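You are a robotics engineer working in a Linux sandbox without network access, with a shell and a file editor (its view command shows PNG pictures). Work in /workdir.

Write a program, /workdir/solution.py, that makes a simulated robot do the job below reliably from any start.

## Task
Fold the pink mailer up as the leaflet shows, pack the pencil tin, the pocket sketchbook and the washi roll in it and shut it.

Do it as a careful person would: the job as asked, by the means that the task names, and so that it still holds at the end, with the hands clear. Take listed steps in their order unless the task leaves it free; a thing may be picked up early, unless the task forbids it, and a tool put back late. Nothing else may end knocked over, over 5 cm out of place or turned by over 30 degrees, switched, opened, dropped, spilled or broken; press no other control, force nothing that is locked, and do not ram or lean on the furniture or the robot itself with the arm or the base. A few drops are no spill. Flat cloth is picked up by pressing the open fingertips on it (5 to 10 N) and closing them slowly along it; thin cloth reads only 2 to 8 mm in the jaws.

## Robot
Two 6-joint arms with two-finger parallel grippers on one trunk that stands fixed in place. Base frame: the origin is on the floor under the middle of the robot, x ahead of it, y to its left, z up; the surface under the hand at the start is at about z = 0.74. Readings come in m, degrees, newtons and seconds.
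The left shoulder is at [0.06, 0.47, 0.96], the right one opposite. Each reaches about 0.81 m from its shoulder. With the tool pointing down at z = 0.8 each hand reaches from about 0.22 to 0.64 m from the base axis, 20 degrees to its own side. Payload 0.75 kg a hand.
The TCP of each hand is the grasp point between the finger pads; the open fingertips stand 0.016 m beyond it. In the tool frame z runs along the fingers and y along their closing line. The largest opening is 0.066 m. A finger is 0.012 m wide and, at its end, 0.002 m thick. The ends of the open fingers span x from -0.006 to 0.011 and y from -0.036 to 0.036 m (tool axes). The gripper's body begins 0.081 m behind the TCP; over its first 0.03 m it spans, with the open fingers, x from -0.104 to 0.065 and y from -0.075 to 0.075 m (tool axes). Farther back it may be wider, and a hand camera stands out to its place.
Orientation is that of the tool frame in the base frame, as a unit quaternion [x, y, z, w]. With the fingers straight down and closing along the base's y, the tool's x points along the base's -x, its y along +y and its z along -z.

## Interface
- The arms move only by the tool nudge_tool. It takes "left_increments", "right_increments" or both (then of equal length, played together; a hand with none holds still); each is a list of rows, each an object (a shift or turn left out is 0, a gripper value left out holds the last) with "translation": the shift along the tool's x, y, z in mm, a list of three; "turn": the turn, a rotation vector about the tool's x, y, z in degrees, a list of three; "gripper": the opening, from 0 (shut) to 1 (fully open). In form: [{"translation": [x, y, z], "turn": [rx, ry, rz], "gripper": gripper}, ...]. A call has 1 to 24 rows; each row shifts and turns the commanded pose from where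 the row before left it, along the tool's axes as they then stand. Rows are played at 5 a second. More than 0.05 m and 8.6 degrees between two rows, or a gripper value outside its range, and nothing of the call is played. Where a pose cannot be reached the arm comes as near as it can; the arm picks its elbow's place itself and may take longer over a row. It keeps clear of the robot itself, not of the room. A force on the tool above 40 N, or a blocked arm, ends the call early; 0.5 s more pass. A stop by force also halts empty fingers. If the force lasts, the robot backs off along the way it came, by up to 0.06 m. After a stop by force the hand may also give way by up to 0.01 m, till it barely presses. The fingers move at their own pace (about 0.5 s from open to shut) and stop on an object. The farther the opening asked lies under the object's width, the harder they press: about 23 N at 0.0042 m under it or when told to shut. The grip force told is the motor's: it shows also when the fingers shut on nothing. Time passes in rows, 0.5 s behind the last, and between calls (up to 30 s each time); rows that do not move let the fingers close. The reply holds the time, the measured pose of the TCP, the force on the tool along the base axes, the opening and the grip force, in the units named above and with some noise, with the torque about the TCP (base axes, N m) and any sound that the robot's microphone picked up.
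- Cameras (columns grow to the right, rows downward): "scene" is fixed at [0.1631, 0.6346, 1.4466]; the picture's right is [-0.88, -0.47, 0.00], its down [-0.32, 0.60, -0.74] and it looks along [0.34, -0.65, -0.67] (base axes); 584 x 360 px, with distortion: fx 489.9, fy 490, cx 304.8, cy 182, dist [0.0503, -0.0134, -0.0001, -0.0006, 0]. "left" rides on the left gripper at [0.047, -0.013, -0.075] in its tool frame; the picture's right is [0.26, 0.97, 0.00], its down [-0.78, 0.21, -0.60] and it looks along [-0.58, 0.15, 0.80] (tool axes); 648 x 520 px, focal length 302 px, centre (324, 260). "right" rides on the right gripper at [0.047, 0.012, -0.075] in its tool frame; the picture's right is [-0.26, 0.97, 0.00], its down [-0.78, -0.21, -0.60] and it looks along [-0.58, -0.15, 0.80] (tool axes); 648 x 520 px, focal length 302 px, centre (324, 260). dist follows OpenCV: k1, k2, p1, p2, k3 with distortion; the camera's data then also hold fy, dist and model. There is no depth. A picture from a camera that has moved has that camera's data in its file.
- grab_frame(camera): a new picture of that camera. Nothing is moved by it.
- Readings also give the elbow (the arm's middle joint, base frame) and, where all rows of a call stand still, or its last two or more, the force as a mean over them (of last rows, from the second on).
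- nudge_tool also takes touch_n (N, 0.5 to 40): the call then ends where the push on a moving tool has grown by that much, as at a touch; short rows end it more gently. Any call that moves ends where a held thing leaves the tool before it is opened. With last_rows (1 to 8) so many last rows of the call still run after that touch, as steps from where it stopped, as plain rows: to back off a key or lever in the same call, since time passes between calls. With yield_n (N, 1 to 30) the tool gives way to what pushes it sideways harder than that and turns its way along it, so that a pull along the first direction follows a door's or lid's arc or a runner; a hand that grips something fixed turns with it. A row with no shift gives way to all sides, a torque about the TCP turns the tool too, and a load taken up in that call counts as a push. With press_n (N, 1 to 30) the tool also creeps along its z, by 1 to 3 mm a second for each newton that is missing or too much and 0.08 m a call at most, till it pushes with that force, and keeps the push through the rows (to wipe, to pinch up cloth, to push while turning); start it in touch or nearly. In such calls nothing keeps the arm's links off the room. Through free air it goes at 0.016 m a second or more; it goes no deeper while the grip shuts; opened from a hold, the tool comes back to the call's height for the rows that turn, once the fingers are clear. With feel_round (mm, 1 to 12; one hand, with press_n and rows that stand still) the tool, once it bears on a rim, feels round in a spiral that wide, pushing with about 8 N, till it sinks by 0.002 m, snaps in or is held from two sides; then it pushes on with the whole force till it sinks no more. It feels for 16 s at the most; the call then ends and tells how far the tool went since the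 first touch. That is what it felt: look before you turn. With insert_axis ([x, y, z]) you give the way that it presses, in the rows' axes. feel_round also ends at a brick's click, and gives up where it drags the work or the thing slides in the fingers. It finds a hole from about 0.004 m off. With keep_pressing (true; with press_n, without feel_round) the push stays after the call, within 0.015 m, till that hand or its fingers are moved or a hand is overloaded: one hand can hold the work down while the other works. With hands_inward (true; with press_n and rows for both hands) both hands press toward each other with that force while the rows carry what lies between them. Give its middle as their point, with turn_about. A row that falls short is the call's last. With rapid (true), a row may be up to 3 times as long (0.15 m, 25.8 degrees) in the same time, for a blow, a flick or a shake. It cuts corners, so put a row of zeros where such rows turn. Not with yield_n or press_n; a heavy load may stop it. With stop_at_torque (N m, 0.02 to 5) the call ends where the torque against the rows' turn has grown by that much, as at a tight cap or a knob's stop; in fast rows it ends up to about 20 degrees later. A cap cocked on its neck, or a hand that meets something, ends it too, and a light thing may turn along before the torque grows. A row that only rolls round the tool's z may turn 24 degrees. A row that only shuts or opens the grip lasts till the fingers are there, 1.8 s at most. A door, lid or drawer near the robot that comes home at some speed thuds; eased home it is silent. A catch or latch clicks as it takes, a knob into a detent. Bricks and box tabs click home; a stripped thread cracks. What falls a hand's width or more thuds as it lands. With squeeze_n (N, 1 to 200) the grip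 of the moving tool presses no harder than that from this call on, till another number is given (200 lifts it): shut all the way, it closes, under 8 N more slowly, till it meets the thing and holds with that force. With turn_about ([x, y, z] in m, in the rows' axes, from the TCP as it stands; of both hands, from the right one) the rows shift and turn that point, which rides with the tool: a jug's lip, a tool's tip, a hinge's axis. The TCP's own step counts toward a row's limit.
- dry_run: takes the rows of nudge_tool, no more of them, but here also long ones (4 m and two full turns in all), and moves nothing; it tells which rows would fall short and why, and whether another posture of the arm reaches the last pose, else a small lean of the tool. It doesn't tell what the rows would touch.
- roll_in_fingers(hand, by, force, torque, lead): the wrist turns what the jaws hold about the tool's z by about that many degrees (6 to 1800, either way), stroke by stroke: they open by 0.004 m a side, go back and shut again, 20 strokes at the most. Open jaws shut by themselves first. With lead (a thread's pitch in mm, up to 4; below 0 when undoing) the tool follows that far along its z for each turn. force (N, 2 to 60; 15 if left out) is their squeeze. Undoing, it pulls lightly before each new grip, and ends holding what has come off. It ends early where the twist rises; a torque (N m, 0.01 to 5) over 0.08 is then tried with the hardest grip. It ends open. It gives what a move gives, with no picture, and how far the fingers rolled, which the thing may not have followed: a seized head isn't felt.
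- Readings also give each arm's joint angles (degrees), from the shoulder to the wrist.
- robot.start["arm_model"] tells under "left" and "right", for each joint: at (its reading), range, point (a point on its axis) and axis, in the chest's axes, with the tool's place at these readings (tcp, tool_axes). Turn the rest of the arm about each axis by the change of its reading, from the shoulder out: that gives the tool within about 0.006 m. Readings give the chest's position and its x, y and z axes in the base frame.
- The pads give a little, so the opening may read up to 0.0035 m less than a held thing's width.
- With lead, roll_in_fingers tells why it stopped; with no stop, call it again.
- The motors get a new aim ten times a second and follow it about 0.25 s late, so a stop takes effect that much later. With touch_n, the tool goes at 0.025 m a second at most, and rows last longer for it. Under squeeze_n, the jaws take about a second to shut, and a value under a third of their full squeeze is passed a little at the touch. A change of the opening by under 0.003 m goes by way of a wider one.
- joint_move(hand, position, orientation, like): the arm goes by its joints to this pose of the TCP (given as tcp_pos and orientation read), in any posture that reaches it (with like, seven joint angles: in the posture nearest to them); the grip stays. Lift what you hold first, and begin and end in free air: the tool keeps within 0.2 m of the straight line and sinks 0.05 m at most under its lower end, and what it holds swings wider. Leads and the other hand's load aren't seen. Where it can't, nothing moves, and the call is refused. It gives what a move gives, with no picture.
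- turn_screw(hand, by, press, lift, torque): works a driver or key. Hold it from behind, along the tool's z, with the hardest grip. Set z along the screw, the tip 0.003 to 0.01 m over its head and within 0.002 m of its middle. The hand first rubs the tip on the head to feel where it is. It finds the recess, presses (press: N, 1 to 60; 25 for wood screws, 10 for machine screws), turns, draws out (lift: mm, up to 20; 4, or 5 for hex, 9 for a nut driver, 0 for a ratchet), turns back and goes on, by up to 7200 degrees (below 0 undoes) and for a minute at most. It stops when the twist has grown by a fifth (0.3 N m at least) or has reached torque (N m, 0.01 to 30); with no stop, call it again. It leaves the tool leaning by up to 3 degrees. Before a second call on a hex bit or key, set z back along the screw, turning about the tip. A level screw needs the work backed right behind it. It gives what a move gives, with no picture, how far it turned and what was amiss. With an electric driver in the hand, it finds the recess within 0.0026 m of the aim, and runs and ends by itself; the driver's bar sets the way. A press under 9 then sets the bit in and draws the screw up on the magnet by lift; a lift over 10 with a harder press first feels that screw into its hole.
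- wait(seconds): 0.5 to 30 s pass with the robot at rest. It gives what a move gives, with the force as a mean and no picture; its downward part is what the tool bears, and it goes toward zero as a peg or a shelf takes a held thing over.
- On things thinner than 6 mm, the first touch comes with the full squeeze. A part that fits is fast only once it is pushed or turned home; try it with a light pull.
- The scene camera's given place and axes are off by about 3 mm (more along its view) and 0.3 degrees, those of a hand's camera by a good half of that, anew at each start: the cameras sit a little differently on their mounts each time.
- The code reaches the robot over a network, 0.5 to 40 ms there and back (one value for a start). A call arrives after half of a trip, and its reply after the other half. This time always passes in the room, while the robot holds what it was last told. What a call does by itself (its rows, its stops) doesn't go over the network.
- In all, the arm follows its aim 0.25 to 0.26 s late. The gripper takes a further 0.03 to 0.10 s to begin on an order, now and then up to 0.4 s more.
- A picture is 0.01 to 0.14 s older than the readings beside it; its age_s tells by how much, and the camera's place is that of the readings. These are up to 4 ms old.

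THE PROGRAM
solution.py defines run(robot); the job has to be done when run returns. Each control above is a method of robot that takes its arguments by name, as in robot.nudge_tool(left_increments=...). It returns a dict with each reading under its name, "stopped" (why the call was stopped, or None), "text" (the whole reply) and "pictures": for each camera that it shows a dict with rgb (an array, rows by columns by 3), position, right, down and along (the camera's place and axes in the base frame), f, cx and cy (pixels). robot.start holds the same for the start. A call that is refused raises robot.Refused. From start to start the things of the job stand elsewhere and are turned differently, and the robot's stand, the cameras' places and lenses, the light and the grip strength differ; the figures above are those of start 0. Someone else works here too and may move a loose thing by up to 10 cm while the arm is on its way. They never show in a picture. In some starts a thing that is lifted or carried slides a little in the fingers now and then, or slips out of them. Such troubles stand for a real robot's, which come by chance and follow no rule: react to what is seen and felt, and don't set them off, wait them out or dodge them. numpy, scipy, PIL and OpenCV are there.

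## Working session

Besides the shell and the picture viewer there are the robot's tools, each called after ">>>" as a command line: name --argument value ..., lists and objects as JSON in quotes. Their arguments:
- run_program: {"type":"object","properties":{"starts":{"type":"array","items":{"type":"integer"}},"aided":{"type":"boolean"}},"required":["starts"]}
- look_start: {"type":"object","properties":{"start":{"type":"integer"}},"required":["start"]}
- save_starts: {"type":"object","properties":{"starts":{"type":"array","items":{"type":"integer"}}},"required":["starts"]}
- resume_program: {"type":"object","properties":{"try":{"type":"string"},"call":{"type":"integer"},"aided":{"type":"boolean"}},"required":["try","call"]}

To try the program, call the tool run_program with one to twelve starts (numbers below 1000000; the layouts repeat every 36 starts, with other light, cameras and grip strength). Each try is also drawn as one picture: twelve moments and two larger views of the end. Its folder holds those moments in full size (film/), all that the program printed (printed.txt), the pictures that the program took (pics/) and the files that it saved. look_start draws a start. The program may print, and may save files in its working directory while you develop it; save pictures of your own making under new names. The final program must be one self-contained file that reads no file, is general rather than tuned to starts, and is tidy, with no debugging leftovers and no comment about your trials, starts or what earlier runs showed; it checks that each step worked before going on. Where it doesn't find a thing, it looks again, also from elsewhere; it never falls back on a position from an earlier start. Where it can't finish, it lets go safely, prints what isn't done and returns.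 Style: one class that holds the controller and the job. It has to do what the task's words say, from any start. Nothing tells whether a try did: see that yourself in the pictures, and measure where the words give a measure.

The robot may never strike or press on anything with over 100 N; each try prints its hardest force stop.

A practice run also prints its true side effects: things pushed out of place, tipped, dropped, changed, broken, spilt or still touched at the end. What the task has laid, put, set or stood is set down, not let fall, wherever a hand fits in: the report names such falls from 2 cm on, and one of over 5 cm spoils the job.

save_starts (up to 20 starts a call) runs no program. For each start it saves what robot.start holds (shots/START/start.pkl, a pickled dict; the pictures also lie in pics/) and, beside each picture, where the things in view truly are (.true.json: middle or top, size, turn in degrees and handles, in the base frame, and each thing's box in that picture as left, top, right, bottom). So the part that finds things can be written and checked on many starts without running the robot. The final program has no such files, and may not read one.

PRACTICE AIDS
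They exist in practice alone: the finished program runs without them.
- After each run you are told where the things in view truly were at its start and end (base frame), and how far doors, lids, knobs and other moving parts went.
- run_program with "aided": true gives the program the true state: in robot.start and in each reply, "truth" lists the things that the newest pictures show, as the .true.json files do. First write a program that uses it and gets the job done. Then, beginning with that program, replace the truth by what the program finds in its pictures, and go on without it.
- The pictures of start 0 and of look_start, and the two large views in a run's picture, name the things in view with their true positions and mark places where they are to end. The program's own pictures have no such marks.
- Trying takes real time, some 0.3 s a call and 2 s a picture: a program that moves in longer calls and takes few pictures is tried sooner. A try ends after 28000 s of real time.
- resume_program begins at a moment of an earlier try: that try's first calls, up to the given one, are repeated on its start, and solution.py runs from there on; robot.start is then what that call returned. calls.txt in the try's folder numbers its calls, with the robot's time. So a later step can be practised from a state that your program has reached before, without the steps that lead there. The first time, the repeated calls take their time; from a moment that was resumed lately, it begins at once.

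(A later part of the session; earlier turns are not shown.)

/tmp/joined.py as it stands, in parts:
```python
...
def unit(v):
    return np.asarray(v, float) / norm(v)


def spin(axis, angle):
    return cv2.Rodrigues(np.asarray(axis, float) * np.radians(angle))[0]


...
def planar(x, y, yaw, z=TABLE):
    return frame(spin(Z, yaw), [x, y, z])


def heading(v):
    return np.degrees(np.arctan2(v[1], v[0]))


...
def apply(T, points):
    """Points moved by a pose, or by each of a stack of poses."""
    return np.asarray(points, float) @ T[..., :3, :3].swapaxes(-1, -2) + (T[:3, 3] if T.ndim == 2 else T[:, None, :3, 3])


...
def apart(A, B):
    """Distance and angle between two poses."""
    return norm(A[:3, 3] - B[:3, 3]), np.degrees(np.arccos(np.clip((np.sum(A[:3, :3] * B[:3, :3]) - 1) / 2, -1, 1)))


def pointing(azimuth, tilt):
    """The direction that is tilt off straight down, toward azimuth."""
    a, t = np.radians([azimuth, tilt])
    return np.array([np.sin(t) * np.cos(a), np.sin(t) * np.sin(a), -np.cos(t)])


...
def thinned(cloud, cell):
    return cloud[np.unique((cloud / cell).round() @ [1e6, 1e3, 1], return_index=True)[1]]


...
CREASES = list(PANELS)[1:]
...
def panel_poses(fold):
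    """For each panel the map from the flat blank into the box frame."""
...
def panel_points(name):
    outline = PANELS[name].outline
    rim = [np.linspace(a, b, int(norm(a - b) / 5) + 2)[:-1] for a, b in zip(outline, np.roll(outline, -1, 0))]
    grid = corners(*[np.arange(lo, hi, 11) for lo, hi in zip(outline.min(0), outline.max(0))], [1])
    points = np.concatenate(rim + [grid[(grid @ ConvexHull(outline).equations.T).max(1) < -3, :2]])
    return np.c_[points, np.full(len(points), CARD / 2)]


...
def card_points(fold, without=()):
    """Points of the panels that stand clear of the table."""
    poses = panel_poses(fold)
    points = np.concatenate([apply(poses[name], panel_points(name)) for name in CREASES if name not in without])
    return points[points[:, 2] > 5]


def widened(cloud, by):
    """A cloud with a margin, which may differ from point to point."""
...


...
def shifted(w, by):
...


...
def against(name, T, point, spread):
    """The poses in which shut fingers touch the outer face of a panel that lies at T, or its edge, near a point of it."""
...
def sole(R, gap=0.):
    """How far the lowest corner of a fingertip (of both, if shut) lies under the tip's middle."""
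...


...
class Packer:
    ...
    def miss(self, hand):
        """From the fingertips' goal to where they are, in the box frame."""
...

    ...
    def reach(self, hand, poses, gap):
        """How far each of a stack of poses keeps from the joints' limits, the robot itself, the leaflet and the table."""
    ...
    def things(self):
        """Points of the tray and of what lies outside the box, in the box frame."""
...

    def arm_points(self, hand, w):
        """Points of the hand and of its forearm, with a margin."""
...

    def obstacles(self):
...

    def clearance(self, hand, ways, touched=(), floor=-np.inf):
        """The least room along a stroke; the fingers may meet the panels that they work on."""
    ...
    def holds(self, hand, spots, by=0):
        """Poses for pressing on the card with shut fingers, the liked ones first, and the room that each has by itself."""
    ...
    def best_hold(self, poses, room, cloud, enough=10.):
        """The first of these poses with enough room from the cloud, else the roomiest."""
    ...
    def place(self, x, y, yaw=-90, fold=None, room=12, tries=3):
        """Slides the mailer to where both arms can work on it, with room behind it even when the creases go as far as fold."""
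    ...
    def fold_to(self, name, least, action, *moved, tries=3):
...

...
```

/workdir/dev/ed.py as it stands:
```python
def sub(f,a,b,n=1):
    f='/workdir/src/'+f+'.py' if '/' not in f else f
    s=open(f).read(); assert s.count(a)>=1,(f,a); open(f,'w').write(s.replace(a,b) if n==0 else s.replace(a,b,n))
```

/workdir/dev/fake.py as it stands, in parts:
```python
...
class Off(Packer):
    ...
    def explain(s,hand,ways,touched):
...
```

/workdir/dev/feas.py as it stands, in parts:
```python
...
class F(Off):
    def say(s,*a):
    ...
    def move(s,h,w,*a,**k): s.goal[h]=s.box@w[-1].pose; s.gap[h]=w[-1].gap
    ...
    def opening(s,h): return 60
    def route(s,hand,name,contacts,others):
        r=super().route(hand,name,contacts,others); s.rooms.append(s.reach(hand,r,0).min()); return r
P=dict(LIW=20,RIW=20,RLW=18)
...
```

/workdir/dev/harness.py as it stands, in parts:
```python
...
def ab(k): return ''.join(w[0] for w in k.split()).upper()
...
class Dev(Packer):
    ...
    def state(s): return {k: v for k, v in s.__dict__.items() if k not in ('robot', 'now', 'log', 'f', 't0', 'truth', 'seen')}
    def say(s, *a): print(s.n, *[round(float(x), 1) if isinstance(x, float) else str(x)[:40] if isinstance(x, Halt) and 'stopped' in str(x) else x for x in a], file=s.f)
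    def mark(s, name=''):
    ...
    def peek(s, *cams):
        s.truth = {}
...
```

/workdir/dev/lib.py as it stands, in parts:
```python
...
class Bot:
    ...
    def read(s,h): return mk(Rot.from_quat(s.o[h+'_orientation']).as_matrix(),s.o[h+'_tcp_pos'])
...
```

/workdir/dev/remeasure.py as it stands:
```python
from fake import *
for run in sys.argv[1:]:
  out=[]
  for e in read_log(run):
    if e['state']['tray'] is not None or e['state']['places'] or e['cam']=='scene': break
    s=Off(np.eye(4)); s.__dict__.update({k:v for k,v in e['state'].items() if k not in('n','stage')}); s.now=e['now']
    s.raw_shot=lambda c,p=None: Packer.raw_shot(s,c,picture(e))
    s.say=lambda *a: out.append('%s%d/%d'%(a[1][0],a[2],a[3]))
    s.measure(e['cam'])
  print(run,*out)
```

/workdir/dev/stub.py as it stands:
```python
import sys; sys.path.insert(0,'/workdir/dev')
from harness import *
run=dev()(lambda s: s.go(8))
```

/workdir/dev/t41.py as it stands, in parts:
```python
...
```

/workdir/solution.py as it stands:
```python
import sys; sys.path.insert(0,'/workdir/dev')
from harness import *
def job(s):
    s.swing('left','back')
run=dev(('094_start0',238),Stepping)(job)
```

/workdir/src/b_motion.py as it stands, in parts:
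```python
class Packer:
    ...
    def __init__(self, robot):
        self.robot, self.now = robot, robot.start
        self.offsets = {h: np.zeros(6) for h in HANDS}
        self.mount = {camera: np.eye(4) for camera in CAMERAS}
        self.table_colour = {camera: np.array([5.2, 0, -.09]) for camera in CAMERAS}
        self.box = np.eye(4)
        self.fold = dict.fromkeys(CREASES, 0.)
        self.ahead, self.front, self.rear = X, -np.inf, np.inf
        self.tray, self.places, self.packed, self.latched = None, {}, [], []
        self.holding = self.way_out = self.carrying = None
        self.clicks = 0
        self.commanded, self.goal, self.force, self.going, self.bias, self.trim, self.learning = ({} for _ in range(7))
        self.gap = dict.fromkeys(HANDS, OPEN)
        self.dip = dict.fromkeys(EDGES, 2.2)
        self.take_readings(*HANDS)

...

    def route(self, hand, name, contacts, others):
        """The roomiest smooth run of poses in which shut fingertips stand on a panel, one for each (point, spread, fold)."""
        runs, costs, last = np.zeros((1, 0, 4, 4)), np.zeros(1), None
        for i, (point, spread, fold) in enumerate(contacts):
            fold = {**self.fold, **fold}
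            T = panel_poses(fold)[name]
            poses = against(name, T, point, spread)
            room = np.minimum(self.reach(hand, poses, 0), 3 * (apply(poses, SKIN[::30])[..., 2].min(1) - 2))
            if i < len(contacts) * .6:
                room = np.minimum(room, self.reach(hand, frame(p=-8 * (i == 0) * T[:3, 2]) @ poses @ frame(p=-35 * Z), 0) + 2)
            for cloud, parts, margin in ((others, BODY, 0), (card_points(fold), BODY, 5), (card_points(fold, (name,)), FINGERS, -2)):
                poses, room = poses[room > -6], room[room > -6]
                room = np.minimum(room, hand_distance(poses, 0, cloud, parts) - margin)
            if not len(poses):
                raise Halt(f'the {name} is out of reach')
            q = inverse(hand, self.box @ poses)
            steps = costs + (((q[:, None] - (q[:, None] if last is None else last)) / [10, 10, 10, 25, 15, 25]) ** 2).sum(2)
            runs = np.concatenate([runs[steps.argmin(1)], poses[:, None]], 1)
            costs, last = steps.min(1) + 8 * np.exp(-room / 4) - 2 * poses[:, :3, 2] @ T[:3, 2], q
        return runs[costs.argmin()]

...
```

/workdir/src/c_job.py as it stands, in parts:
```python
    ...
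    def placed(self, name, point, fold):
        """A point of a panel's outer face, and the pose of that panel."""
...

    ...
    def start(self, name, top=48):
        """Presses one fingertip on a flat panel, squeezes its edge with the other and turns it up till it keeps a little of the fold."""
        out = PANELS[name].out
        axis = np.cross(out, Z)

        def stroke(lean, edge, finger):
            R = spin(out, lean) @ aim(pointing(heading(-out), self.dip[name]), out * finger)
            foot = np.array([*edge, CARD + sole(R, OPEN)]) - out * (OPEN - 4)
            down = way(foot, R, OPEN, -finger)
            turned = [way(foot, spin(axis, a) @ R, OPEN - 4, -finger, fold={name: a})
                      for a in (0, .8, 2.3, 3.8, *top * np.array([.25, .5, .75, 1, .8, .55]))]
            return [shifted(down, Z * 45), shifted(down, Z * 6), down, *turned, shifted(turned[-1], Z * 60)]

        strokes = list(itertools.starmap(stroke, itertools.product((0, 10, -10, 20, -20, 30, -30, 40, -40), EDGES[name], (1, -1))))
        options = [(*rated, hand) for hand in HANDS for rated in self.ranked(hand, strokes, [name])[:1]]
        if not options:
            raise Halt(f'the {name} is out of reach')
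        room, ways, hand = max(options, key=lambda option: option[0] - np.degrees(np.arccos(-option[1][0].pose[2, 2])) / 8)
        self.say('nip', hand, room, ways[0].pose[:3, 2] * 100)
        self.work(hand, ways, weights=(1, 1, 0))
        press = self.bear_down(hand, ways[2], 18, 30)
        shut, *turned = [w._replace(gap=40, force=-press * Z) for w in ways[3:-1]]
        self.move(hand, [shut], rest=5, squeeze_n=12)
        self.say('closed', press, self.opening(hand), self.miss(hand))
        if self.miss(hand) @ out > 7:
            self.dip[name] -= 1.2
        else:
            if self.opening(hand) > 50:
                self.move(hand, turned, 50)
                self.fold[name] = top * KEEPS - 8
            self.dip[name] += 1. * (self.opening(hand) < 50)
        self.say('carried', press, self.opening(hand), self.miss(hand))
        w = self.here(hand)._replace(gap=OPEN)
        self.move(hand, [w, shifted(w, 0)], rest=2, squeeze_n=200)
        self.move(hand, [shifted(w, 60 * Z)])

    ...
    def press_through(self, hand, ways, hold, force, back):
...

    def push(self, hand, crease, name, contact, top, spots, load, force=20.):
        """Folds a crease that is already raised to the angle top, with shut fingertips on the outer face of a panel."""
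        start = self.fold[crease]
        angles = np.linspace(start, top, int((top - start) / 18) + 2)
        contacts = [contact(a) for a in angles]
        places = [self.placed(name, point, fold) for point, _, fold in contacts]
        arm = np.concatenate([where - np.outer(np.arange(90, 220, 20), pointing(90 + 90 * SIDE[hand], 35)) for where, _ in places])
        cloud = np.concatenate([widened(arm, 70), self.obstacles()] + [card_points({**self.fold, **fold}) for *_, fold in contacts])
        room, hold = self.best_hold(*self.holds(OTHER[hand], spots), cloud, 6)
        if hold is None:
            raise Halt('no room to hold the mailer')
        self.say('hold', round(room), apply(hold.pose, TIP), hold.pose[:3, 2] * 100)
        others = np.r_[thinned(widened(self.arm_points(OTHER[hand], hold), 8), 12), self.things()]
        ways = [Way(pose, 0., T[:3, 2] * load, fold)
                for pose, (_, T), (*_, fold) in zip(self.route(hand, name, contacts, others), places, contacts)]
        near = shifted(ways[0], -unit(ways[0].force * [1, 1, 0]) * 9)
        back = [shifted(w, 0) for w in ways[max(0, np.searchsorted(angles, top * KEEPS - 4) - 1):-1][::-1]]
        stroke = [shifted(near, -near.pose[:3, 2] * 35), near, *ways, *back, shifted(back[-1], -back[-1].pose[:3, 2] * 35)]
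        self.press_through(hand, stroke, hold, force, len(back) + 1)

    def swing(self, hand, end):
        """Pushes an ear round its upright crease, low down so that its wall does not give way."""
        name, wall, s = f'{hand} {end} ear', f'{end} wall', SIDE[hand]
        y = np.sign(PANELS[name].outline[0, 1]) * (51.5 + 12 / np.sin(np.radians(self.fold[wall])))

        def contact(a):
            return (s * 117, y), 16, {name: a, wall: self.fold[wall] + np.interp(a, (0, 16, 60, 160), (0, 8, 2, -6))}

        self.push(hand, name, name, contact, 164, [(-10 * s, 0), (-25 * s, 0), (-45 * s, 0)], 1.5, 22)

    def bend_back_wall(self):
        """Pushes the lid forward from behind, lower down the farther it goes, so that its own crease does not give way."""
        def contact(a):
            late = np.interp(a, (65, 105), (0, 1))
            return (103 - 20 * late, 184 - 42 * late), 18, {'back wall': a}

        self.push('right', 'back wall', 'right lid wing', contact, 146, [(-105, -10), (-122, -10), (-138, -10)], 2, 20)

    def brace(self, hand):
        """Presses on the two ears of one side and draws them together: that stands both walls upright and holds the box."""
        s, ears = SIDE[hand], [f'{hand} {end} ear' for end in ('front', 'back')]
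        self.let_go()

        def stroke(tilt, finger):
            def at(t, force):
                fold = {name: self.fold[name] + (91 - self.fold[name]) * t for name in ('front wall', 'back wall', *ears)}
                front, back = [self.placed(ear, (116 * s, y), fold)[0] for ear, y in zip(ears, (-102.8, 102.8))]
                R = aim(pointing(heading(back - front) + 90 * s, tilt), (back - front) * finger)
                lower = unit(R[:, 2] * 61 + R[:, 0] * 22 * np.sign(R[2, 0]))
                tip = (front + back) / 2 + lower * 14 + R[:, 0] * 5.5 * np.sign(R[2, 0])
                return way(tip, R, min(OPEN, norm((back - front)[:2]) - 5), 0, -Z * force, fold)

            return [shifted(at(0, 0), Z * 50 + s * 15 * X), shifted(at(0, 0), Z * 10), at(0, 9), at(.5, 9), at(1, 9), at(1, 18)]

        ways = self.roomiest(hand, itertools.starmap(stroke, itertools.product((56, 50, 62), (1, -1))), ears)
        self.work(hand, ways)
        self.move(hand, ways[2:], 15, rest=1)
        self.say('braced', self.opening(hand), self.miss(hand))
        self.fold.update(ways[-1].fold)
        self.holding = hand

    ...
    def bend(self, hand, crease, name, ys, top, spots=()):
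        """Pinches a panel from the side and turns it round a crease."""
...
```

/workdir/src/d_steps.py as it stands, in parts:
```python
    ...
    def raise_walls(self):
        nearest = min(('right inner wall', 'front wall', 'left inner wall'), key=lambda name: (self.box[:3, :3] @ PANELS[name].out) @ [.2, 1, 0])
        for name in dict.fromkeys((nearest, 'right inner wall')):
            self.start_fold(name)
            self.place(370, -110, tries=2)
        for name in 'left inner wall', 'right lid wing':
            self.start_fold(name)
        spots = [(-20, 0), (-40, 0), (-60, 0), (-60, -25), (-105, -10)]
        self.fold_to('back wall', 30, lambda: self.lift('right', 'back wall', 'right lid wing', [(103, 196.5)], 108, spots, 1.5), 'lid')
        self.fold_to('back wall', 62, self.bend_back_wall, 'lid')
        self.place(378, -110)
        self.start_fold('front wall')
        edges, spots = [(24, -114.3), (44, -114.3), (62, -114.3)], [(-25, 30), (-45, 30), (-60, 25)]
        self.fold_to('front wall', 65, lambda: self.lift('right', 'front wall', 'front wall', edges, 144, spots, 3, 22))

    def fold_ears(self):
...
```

```bash
cd /workdir/dev; python - <<'E'
from ed import sub
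sub('a_vision',"""    red += np.clip(red - green - .05, 0, .12) * np.clip((rgb[..., 0] - np.float32(243)) / 8, 0, 1)  # what overexposure cut off
""","""    overexposed = np.clip((rgb[..., 0] - np.float32(243)) / 8, 0, 1)
    red += overexposed * np.clip(4 * (np.minimum(red, blue) - green) - .05, 0, .17)
""")
E
sed -i 's/^    s.measure(e\[.cam.\])/    if e["n"]>2 and "tc" in globals() and tc[0]==run: s.table_colour=tc[1]\n    s.measure(e["cam"]); tc=(run,s.table_colour)/' remeasure.py
python remeasure.py 094_start13 094_start0 094_start8 094_start20 094_start25 094_start3; ls ../runs | grep -i "start4$"
```

```text
094_start13 l207/211 l189/206 l256/267 l134/134 r179/189 r166/173 r150/150 r234/250 r139/177 r161/161 r178/182 r238/243
094_start0 l190/209 l184/185 l206/208 l210/220 r175/200 r141/146 r146/185 r127/139
094_start8 l226/244 l142/153 l109/116 l176/183 r187/208 r161/177 r139/168 r77/100
094_start20 l178/201 l185/197 l191/198 l263/268 r185/204 r195/222 r134/163 r135/149
094_start25 l185/191 l211/238 l160/176 l153/171 r152/169 r153/166 r171/192 r106/137
094_start3 l187/206 l161/197 l215/220 l182/205 r143/151 r173/205 r154/175 r167/187
067_start4
```

```bash
cd /workdir/dev; python - <<'E'
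from ed import sub
sub('b_motion',"""        self.dip = dict.fromkeys(EDGES, 2.2)
""","""        self.nips = {name: np.array([6.5 if name == 'right inner wall' else 4, 2.2]) for name in EDGES}  # outer finger: off the edge, dip
""")
sub('c_job',"""        out = PANELS[name].out
        axis = np.cross(out, Z)

        def stroke(lean, edge, finger):
            R = spin(out, lean) @ aim(pointing(heading(-out), self.dip[name]), out * finger)
            foot = np.array([*edge, CARD + sole(R, OPEN)]) - out * (OPEN - 4)
""","""        out, (outside, dip) = PANELS[name].out, self.nips[name]
        axis = np.cross(out, Z)

        def stroke(lean, edge, finger):
            R = spin(out, lean) @ aim(pointing(heading(-out), dip), out * finger)
            foot = np.array([*edge, CARD + sole(R, OPEN)]) - out * (OPEN - outside)
""")
sub('c_job',"""        if self.miss(hand) @ out > 7:
            self.dip[name] -= 1.2
        else:
            if self.opening(hand) > 50:
                self.move(hand, turned, 50)
                self.fold[name] = top * KEEPS - 8
            self.dip[name] += 1. * (self.opening(hand) < 50)
""","""        if self.opening(hand) < 54:
            self.nips[name] += 2 * (outside < 8), -.7 if self.miss(hand) @ out > 0 else .7
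        else:
            self.nips[name] += self.opening(hand) - 61, 0
            self.move(hand, turned, 50)
            self.nips[name] += 0, .7 * (self.opening(hand) < 45)
            self.fold[name] = top * KEEPS - 8
""")
sub('c_job',"""        self.say('closed', press, self.opening(hand), self.miss(hand))""","""        self.say('closed', press, self.opening(hand), self.miss(hand), outside, dip)""")
import re
src=open('/workdir/src/c_job.py').read()
a=src.index('    def bend_back_wall'); b=src.index('    def brace')
open('/workdir/src/c_job.py','w').write(src[:a]+src[b:])
sub('d_steps',"""        self.fold_to('back wall', 62, self.bend_back_wall, 'lid')
        self.place(378, -110)
""","""        self.place(378, -110)
        spots = [(-105, -10), (-122, -10), (-138, -10)]
        self.fold_to('back wall', 62, lambda: self.bend('right', 'back wall', 'lid', [175, 160, 190], 146, spots), 'lid')
        self.place(378, -110)
""")
sub('c_job',"""    def push(self, hand, crease, name, contact, top, spots, load, force=20.):
        \"\"\"Folds a crease that is already raised to the angle top, with shut fingertips on the outer face of a panel.\"\"\"
        start = self.fold[crease]
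        angles = np.linspace(start, top, int((top - start) / 18) + 2)
        contacts = [contact(a) for a in angles]
        places = [self.placed(name, point, fold) for point, _, fold in contacts]
        arm = np.concatenate([where - np.outer(np.arange(90, 220, 20), pointing(90 + 90 * SIDE[hand], 35)) for where, _ in places])
        cloud = np.concatenate([widened(arm, 70), self.obstacles()] + [card_points({**self.fold, **fold}) for *_, fold in contacts])
        room, hold = self.best_hold(*self.holds(OTHER[hand], spots), cloud, 6)
        if hold is None:
            raise Halt('no room to hold the mailer')
        self.say('hold', round(room), apply(hold.pose, TIP), hold.pose[:3, 2] * 100)
        others = np.r_[thinned(widened(self.arm_points(OTHER[hand], hold), 8), 12), self.things()]
        ways = [Way(pose, 0., T[:3, 2] * load, fold)
                for pose, (_, T), (*_, fold) in zip(self.route(hand, name, contacts, others), places, contacts)]
""","""    def swing(self, hand, end, top=164):
        \"\"\"Pushes an ear round its upright crease with shut fingers, low down so that its wall gives way but little.\"\"\"
        name, wall, s = f'{hand} {end} ear', f'{end} wall', SIDE[hand]
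        point = 117 * s, np.sign(PANELS[name].outline[0, 1]) * (51.5 + 12 / np.sin(np.radians(self.fold[wall])))
        angles = np.linspace(self.fold[name], top, int((top - self.fold[name]) / 18) + 2)
        folds = [{name: a, wall: self.fold[wall] + np.interp(a, (0, 16, 60, 160), (0, 8, 2, -6)),
                  'lid': self.fold['lid'] + np.interp(a, (0, 16, 80, 115), (0, 25, 25, 0)) * (end == 'back')} for a in angles]
        places = [self.placed(name, point, fold) for fold in folds]
        arm = np.concatenate([where - np.outer(np.arange(90, 220, 20), pointing(90 + 90 * s, 35)) for where, _ in places])
        cloud = np.concatenate([widened(arm, 70), self.obstacles()] + [card_points({**self.fold, **fold}) for fold in folds])
        room, hold = self.best_hold(*self.holds(OTHER[hand], [(x * -s, 0) for x in (10, 25, 45)]), cloud, 6)
        if hold is None:
            raise Halt('no room to hold the mailer')
        self.say('hold', round(room), apply(hold.pose, TIP), hold.pose[:3, 2] * 100)
        wing = [apply(panel_poses({**self.fold, 'back wall': self.fold['back wall'] + a})['lid'], panel_points(f'{hand} lid wing'))
                for a in range(-36, 9, 11)]
        others = np.r_[thinned(np.concatenate([widened(self.arm_points(OTHER[hand], hold), 8), *wing]), 12), self.things()]
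        ways = [Way(pose, 0., T[:3, 2] * 1.5, fold)
                for pose, (_, T), fold in zip(self.route(hand, name, point, folds, others), places, folds)]
""")
src=open('/workdir/src/c_job.py').read()
a=src.index('    def swing(self, hand, end):'); b=src.index('    def brace')
src=src[:a]+src[b:]
src=src.replace("self.press_through(hand, stroke, hold, force, len(back) + 1)","self.press_through(hand, stroke, hold, 22, len(back) + 1)")
open('/workdir/src/c_job.py','w').write(src)
sub('b_motion',"""    def route(self, hand, name, contacts, others):
        \"\"\"The roomiest smooth run of poses in which shut fingertips stand on a panel, one for each (point, spread, fold).\"\"\"""","""    def route(self, hand, name, point, folds, others):
        \"\"\"The roomiest smooth run of poses in which shut fingertips stand on a point of a panel, one for each of the folds.\"\"\"""")
sub('b_motion',"for i, (point, spread, fold) in enumerate(contacts):","for i, fold in enumerate(folds):")
sub('b_motion',"against(name, T, point, spread)","against(name, T, point, 16)")
sub('b_motion',"if i < len(contacts) * .6:","if i < len(folds) * .6:")
sub('b_motion',"for cloud, parts, margin in ((others, BODY, 0),","for cloud, parts, margin in ((others, slice(None), 0),")
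E
sed -i 's/def route(s,hand,name,contacts,others)/def route(s,hand,*a)/; s/super().route(hand,name,contacts,others)/super().route(hand,*a)/' feas.py
python t41.py; python feas.py back2 "[(378,-110,-90),(345,-110,-90,535),(330,-110,-90,520),(378,-180,-90)]"
```

```text
left 0/37/0:15 -0/37/0:18 -0/37/0:21 -0/37/0:20 -0/37/0:20 -0/37/0:18 0/37/0:20 0/37/26:11 -12/46/0:7 -12/46/0:12
left -12/46/0:12 -12/46/12:5 0/46/0:8 0/46/0:9 -0/46/0:8 0/46/11:9 0/55/26:5 -0/55/12:9 12/55/0:10 12/55/0:5
right 156/46/0:24 156/46/0:17 156/46/0:17 156/46/0:20 156/46/0:19 156/46/31:14 168/46/12:7 180/46/0:5 180/46/0:10 -180/46/12:11
right -168/46/0:12 -168/46/12:9 180/46/12:4 168/46/0:2 168/46/28:5 168/46/0:4 168/46/0:3 168/46/12:6 156/46/0:9 156/46/0:4
left 0/37/0:18 -0/37/0:18 -0/37/0:22 -0/37/0:23 -0/37/0:20 -0/37/0:17 0/37/0:20 0/37/0:17 0/37/0:12 0/37/0:5
left 0/46/0:6 -0/46/0:3 0/46/0:8 0/46/0:9 -0/46/0:8 0/46/20:4 12/37/12:2 24/37/0:9 24/37/0:3 24/37/12:3
right 156/46/0:24 156/46/0:17 156/46/0:17 156/46/0:20 156/46/0:19 156/46/0:18 156/46/12:18 168/46/31:9 180/46/0:10 -180/46/12:11
right -168/46/0:12 -168/46/12:9 180/46/12:4 168/46/0:2 168/46/28:5 168/46/0:4 168/46/0:3 168/46/12:6 156/46/0:9 156/46/0:4
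['back2'] ['0.5']
378 -110 -90 : 4
345 -110 -90 535 : X
330 -110 -90 520 : X
378 -180 -90 : 2
```

```bash
cd /workdir/dev; cat > t50.py <<'E'
from fake import *
class G(Off):
    def plan(s,hand,strokes,spots,touched=()):
        strokes=list(strokes); r=[s.clearance(hand,k,touched) for k in strokes]
        for i in np.argsort(r)[::-1][:2]:
            print(i,round(r[i]),end=''); s.explain(hand,strokes[i],touched)
        return super().plan(hand,strokes,spots,touched)
for x,y,rear,bw in (345,-110,535,40),(345,-110,999,40),(330,-110,520,40),(345,-50,535,40),(345,-110,535,50):
    print(x,y,rear,bw)
    s=G(planar(x,y,-90),LIW=20,RIW=20,RLW=18,BW=bw); s.rear=rear
    try: s.bend('right','back wall','lid',[175,160,190],146,[(-105,-10),(-122,-10),(-138,-10)])
    except Halt as e: print(e)
E
python t50.py | cut -c1-330; python - <<'E'
import json,glob,numpy as np
for n in range(36):
    t=json.load(open(glob.glob(f'/workdir/shots/{n}/pics/*scene.true.json')[0]))
    t=t if isinstance(t,list) else t.get('things',t)
    if n==0: print([x['name'] for x in t])
E
```

```text
345 -110 535 40
5 -20    -20:reach1 -20:reach1 -20:reach1 -20:reach1 -2:reach1 3:BRIW 2:BRIW 1:BRIW -3:BRIW -3:BRIW -8:BRIW -14:BRIW -15:BRIW -15:BRIW -11:BRIW -3:BRIW -0:BRIW 2:BRIW 2:BRIW 11:reach1 [-100.    0.    0.] [-100.    0.    0.] [0.  0.8 0.6]
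1 -21    -19:reach1 -19:reach1 -19:reach1 -19:reach1 -14:reach1 -9:reach1 -10:BRIW -11:BRIW -12:BRIW -14:BRIW -15:BRIW -20:BRIW -21:reach1 -21:reach1 -18:BRIW -14:BRIW -11:BRIW -10:BRIW -10:BRIW -3:reach1 [-100.    0.    0.] [-100.    0.    0.] [0.  0.8 0.6]
no room for the hands
345 -110 999 40
27 0    6:reach1 8:reach1 8:BRLW 8:BRLW 8:BRLW 8:BRLW 8:BRLW 8:BRLW 8:BRLW 8:BRLW 8:BRLW 8:BRLW 0:BRIW 0:BRIW 8:BRLW 8:BRLW 8:BRLW 8:BRLW 8:BRLW 35:BBW [-81. -45. -38.] [-81. -15. -57.] [-0.6  0.6  0.5]
23 -1    10:reach1 11:reach1 11:reach1 4:FTF 4:FTF 4:FTF 4:FTF 4:FTF 4:FTF 4:FTF 4:FTF 4:FTF -1:reach3 -1:reach3 4:FTF 4:FTF 4:FTF 4:FTF 18:BRLW 35:BBW [-91. -31. -26.] [-91. -10. -39.] [-0.4  0.7  0.6]
plan right 0.1 hold [-105.   -10.     6.8] [ 74.3   0.  -66.9] (0.9s)
bent 0.0 [0. 0. 0.] (0.1s)
330 -110 520 40
5 -20    -20:reach1 -20:reach1 -20:reach1 -20:reach1 -2:reach1 3:BRIW 2:BRIW 1:BRIW -3:BRIW -3:BRIW -8:BRIW -14:BRIW -15:BRIW -15:BRIW -11:BRIW -3:BRIW -0:BRIW 2:BRIW 2:BRIW 11:reach1 [-100.    0.    0.] [-100.    0.    0.] [0.  0.8 0.6]
1 -21    -19:reach1 -19:reach1 -19:reach1 -19:reach1 -14:reach1 -9:reach1 -10:BRIW -11:BRIW -12:BRIW -14:BRIW -15:BRIW -20:BRIW -21:reach1 -21:reach1 -18:BRIW -14:BRIW -11:BRIW -10:BRIW -10:BRIW -3:reach1 [-100.    0.    0.] [-100.    0.    0.] [0.  0.8 0.6]
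no room for the hands
345 -50 535 40
5 -20    -20:reach1 -20:reach1 -20:reach1 -20:reach1 -2:reach1 3:BRIW 2:BRIW 1:BRIW -3:BRIW -3:BRIW -8:BRIW -14:BRIW -15:BRIW -15:BRIW -11:BRIW -3:BRIW -0:BRIW 2:BRIW 2:BRIW 11:reach1 [-100.    0.    0.] [-100.    0.    0.] [0.  0.8 0.6]
1 -21    -19:reach1 -19:reach1 -19:reach1 -19:reach1 -14:reach1 -9:reach1 -10:BRIW -11:BRIW -12:BRIW -14:BRIW -15:BRIW -20:BRIW -21:reach1 -21:reach1 -18:BRIW -14:BRIW -11:BRIW -10:BRIW -10:BRIW -3:reach1 [-100.    0.    0.] [-100.    0.    0.] [0.  0.8 0.6]
no room for the hands
345 -110 535 50
5 -15    -3:reach1 -3:reach1 -3:reach1 -3:reach1 3:reach1 2:BRIW 1:BRIW -0:BRIW -3:BRIW -4:BRIW -9:BRIW -14:BRIW -15:BRIW -15:BRIW -11:BRIW -3:BRIW -0:BRIW 2:BRIW 2:BRIW 11:reach1 [-100.    0.    0.] [-100.    0.    0.] [0.  0.6 0.8]
7 -16    -14:reach1 -11:reach1 -4:reach1 -4:reach1 10:BRLW 10:BRLW 10:BRLW 10:BRLW 6:BRIW 1:BRIW -4:BRIW -10:BRIW -16:BRIW -16:BRIW -7:BRIW 2:BRIW 10:BRLW 10:BRLW 10:BRLW 34:reach1 [-98. -13. -16.] [-98.  -5. -20.] [-0.2  0.6  0.7]
no room for the hands
['pink mailer', 'pencil tin', 'pink mailer inside', 'pocket sketchbook', 'washi roll', 'pink mailer left back ear', 'pink mailer left outer wall', 'pink mailer left wall top', 'pink mailer back wall', 'pink mailer left inner wall', 'pink mailer left front ear', 'pink mailer left lid wing', 'pink mailer front wall', 'pink mailer lid', 'pink mailer right back ear', 'pink mailer right outer wall']
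```

```bash
cd /workdir/dev; python - <<'E'
from ed import sub
src=open('/workdir/src/c_job.py').read()
a=src.index('    def swing(self'); b=src.index('    def brace')
src=src[:a]+'''    def push(self, hand, crease, name, contact, top, spots, load, avoid=()):
        """Folds a crease that is already raised to the angle top, with shut fingertips on the outer face of a panel."""
        angles = np.linspace(self.fold[crease], top, int((top - self.fold[crease]) / 18) + 2)
        contacts = [contact(a) for a in angles]
        places = [self.placed(name, point, fold) for point, fold in contacts]
        arm = np.concatenate([where - np.outer(np.arange(90, 220, 20), pointing(90 + 90 * SIDE[hand], 35)) for where, _ in places])
        cloud = np.concatenate([widened(arm, 70), self.obstacles()] + [card_points({**self.fold, **fold}) for _, fold in contacts])
        room, hold = self.best_hold(*self.holds(OTHER[hand], spots), cloud, 6)
        if hold is None:
            raise Halt('no room to hold the mailer')
        self.say('hold', round(room), apply(hold.pose, TIP), hold.pose[:3, 2] * 100)
        others = np.r_[thinned(np.concatenate([widened(self.arm_points(OTHER[hand], hold), 8), *avoid]), 12), self.things()]
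        ways = [Way(pose, 0., T[:3, 2] * load, fold)
                for pose, (_, T), (_, fold) in zip(self.route(hand, name, contacts, others), places, contacts)]
        near = shifted(ways[0], -unit(ways[0].force * [1, 1, 0]) * 9)
        back = [shifted(w, 0) for w in ways[max(0, np.searchsorted(angles, top * KEEPS - 4) - 1):-1][::-1]]
        stroke = [shifted(near, -near.pose[:3, 2] * 35), near, *ways, *back, shifted(back[-1], -back[-1].pose[:3, 2] * 35)]
        self.press_through(hand, stroke, hold, 22, len(back) + 1)

    def bend_back_wall(self):
        """Pushes the lid forward by its unfolded wing, lower down the farther it goes, so that no other crease gives way."""
        def contact(a):
            late = np.interp(a, (65, 105), (0, 1))
            return (25 * late - 103, 184 - 42 * late), {'back wall': a}

        self.push('left', 'back wall', 'left lid wing', contact, 148, [(105, -10), (122, -10), (138, -10)], 2)

    def swing(self, hand, end):
        """Pushes an ear round its upright crease, low down so that its wall gives way but little, and never from behind the lid's wing."""
        name, wall, s = f'{hand} {end} ear', f'{end} wall', SIDE[hand]
        y = np.sign(PANELS[name].outline[0, 1]) * (51.5 + 12 / np.sin(np.radians(self.fold[wall])))

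        def contact(a):
            return (s * 117, y), {name: a, wall: self.fold[wall] + np.interp(a, (0, 16, 60, 160), (0, 8, 2, -6)),
                                  'lid': self.fold['lid'] + np.interp(a, (0, 16, 80, 115), (0, 25, 25, 0)) * (end == 'back')}

        wing = [apply(panel_poses({**self.fold, 'back wall': self.fold['back wall'] + a})['lid'], panel_points(f'{hand} lid wing'))
                for a in range(-36, 9, 11)]
        self.push(hand, name, name, contact, 164, [(-10 * s, 0), (-25 * s, 0), (-45 * s, 0)], 1.5, wing)

'''+src[b:]
open('/workdir/src/c_job.py','w').write(src)
sub('b_motion',"""    def route(self, hand, name, point, folds, others):
        \"\"\"The roomiest smooth run of poses in which shut fingertips stand on a point of a panel, one for each of the folds.\"\"\"""","""    def route(self, hand, name, contacts, others):
        \"\"\"The roomiest smooth run of poses in which shut fingertips stand on a panel, one for each pair of a point and a fold.\"\"\"""")
sub('b_motion',"for i, fold in enumerate(folds):","for i, (point, fold) in enumerate(contacts):")
sub('b_motion',"if i < len(folds) * .6:","if i < len(contacts) * .6:")
sub('d_steps',"""        self.place(378, -110)
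        spots = [(-105, -10), (-122, -10), (-138, -10)]
        self.fold_to('back wall', 62, lambda: self.bend('right', 'back wall', 'lid', [175, 160, 190], 146, spots), 'lid')
""","""        self.fold_to('back wall', 62, self.bend_back_wall, 'lid', 'left lid wing')
""")
sub('d_steps',"spots, 1.5), 'lid')","spots, 1.5), 'lid', 'right lid wing')")
E
sed -i "s/^ 'back2':.*/ 'back2':(dict(P,BW=40,L=2),lambda s:s.bend_back_wall()),/" feas.py
python feas.py back2 "[(378,-110,-90),(378,-110,-90,660),(300,-110,-90,580),(250,-110,-90,533),(345,-110,-90,535),(378,-180,-90,660),(300,-180,-90,580),(378,-220,-90,660)]"; cd ..; for s in 25 3 8; do ./o 094_start$s | grep -A1 "MARK folding the back wall" | grep -m2 MARK; ./o 094_start$s | grep -m1 "BW=" | cut -c1-120; ./o 094_start$s | grep -m1 survey; done
```

```text
['back2'] ['0.7']
378 -110 -90 : 6X
378 -110 -90 660 : 6X
300 -110 -90 580 : 6,3
250 -110 -90 533 : 6,12
345 -110 -90 535 : 6X
378 -180 -90 660 : 6X
300 -180 -90 580 : 6X
378 -220 -90 660 : 6X
95 MARK folding the back wall 260s
113 MARK folding the back wall 319s
113 LOOK 887/935 (328,-115,-93) d(2,-8,-4) BW=38 L=1 RLW=27 err -0.6 -0.1 0.4
41 survey 0.0 228.7 620.5 [442.9 241.4] -88.8
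99 MARK folding the back wall 273s
116 MARK folding the back wall 328s
116 LOOK 884/913 (296,-125,-92) d(2,-10,-4) BW=36 L=9 RLW=24 err -0.9 0.2 -0.2
41 survey 0.0 187.3 588.2 [407.3 175.9] -90.0
113 MARK folding the back wall 295s
130 MARK folding the back wall 338s
130 LOOK 836/883 (273,-171,-90) d(1,-11,-5) BW=38 L=7 LIW=19(!22) RLW=23 err 0.3 0.1 -0.3
37 survey 0.0 182.7 562.6 [392.4 121. ] -99.5
```

```bash
cd /workdir/dev; python - <<'E'
from ed import sub
sub('c_job','''        """Pushes the lid forward by its unfolded wing, lower down the farther it goes, so that no other crease gives way."""
        def contact(a):
            late = np.interp(a, (65, 105), (0, 1))
            return (25 * late - 103, 184 - 42 * late), {'back wall': a}

        self.push('left', 'back wall', 'left lid wing', contact, 148, [(105, -10), (122, -10), (138, -10)], 2)
''','''        """Pushes the lid forward, first by its wing and then ever lower down, so that no other crease gives way."""
        def contact(a):
            x, y = [np.interp(a, (45, 80, 105), stops) for stops in ((103, 62, 56), (184, 160, 138))]
            return 'lid' if x < 72 else 'right lid wing', (x, y), {'back wall': a}

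        self.push('right', 'back wall', contact, 148, [(-105, -10), (-122, -10), (-138, -10)], 2)
''')
sub('c_job',"def push(self, hand, crease, name, contact, top","def push(self, hand, crease, contact, top")
sub('c_job',"places = [self.placed(name, point, fold) for point, fold in contacts]","places = list(itertools.starmap(self.placed, contacts))")
sub('c_job',"for _, fold in contacts])","for *_, fold in contacts])")
sub('c_job',"(_, fold) in zip(self.route(hand, name, contacts, others)","(*_, fold) in zip(self.route(hand, contacts, others)")
sub('c_job',"""            return (s * 117, y), {name: a, wall: self.fold[wall] + np.interp(a, (0, 16, 60, 160), (0, 8, 2, -6)),
                                  'lid'""","""            return name, (s * 117, y), {name: a, wall: self.fold[wall] + np.interp(a, (0, 16, 60, 160), (0, 8, 2, -6)),
                                        'lid'""")
sub('c_job',"self.push(hand, name, name, contact","self.push(hand, name, contact")
sub('b_motion',"def route(self, hand, name, contacts, others):","def route(self, hand, contacts, others):")
sub('b_motion',"stand on a panel, one for each pair of a point and a fold.","stand on the card, one for each (panel, point, fold).")
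sub('b_motion',"for i, (point, fold) in enumerate(contacts):","for i, (name, point, fold) in enumerate(contacts):")
sub('d_steps',"'lid', 'left lid wing')","'lid', 'right lid wing')")
E
cat > t51.py <<'E'
from fake import *
def pt(hand,ways,hold,f,b):
    ws=ways[2:-b]; out=[]
    for a,c in zip(ws,ws[1:]+ws[-1:]):
        z=a.pose[:3,2]; T=panel_poses({**s.fold,**a.fold})['lid']; p=apply(inv(T)@a.pose,TIP)
        out.append('%.0f:%.0f/%.0f/%.0f(%.0f,%.0f)r%.0f'%(a.fold['back wall'],heading(z),np.degrees(np.arccos(-z[2])),apart(a.pose,c.pose)[1],p[0],p[1],s.reach(hand,a.pose[None],0)[0]))
    print(' '.join(out))
for x,y,rear in (378,-110,660),(328,-115,620),(273,-171,562),(250,-110,533),(378,-220,660),(345,-110,535):
  s=Off(planar(x,y,-90),LIW=20,RIW=20,RLW=25,BW=38,L=5); s.rear=rear; s.press_through=pt; s.quiet+=('hold',)
  try: s.bend_back_wall()
  except Halt as e: print(e)
E
python t51.py
```

```text
38:-168/64/12(104,184)r17 54:-156/64/21(94,178)r16 69:-144/64/14(77,167)r14 85:-132/64/15(61,155)r11 101:-120/55/15(57,142)r12 117:-108/46/12(56,138)r16 132:-96/46/0(56,138)r13 148:-96/46/0(56,138)r14
38:-144/55/12(104,184)r16 54:-132/55/9(94,178)r17 69:-132/64/12(77,167)r17 85:-120/64/15(61,155)r14 101:-108/55/15(57,142)r16 117:-96/46/12(56,138)r20 132:-84/46/0(56,138)r18 148:-84/46/0(56,138)r18
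38:-156/64/12(104,184)r27 54:-144/64/12(94,178)r28 69:-132/64/12(77,167)r26 85:-120/64/15(61,155)r23 101:-108/55/12(57,142)r27 117:-96/55/12(56,138)r26 132:-84/55/0(56,138)r24 148:-84/55/0(56,138)r12
38:-156/64/12(104,184)r29 54:-144/64/12(94,178)r30 69:-132/64/12(77,167)r28 85:-120/64/15(61,155)r25 101:-108/55/15(57,142)r27 117:-96/46/12(56,138)r30 132:-84/46/0(56,138)r27 148:-84/46/0(56,138)r27
38:-168/64/12(104,184)r17 54:-156/64/21(94,178)r18 69:-144/64/14(77,167)r17 85:-132/64/15(61,155)r15 101:-120/55/12(57,142)r19 117:-108/55/12(56,138)r16 132:-96/55/0(56,138)r15 148:-96/55/0(56,138)r12
38:-168/28/38(109,184)r7 54:-156/64/23(94,178)r-1 69:-156/64/14(77,167)r20 85:-144/64/15(61,155)r21 101:-132/55/15(57,142)r25 117:-120/46/15(56,138)r27 132:-108/37/12(56,138)r26 148:-96/37/0(56,138)r19
```

```bash
cd /workdir/dev; python - <<'E'
s=open('harness.py').read()
s=s.replace("""    def say(s, *a): print(s.n,""","""    watch = ('braced', 'rolled', 'released', 'press', 'wing pressed', 'lid held', 'bent', 'lowered', 'on lid', 'shut')
    def say(s, *a):
        if a[0] in s.watch and 'truth' in s.robot.start and (a[0] != 'press' or a[2] in (6, 16, 26)): a += (s.angles(a[0]),)
        s.tell(*a)
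    def angles(s, what):
        s.peek(); keys = 'FW BW LOW LWT LIW LFE LBE' if not s.latched else 'FW BW ROW RWT RIW RFE RBE' if len(s.latched) < 2 else 'FW BW L TF LLW RLW'
        return ' '.join(f'{ab(k)}={t["now"]:.0f}' for k, t in s.truth.items() if k in CREASES and ab(k) in keys.split())
    def tell(s, *a): print(s.n,""")
open('harness.py','w').write(s)
E
cat ../o; cd ..; cp dev/stub.py solution.py
```

```text
#!/bin/bash
# o run [from to] : log without routine lines; with a range everything
d=$(ls -d /workdir/runs/${1}* | tail -1)
if [ -n "$2" ]; then awk -v a=$2 -v b=$3 '$1>=a && $1<=b' $d/out.txt; else grep -v -E '^[0-9]+ (\.|travel|tool|room|measure|nip|closed|plan|hold|find) ' $d/out.txt; fi | sed 's/array//g; s/np.float64//g; s/  */ /g; s/\[ /[/g; s/ cpu[0-9]*//'
```

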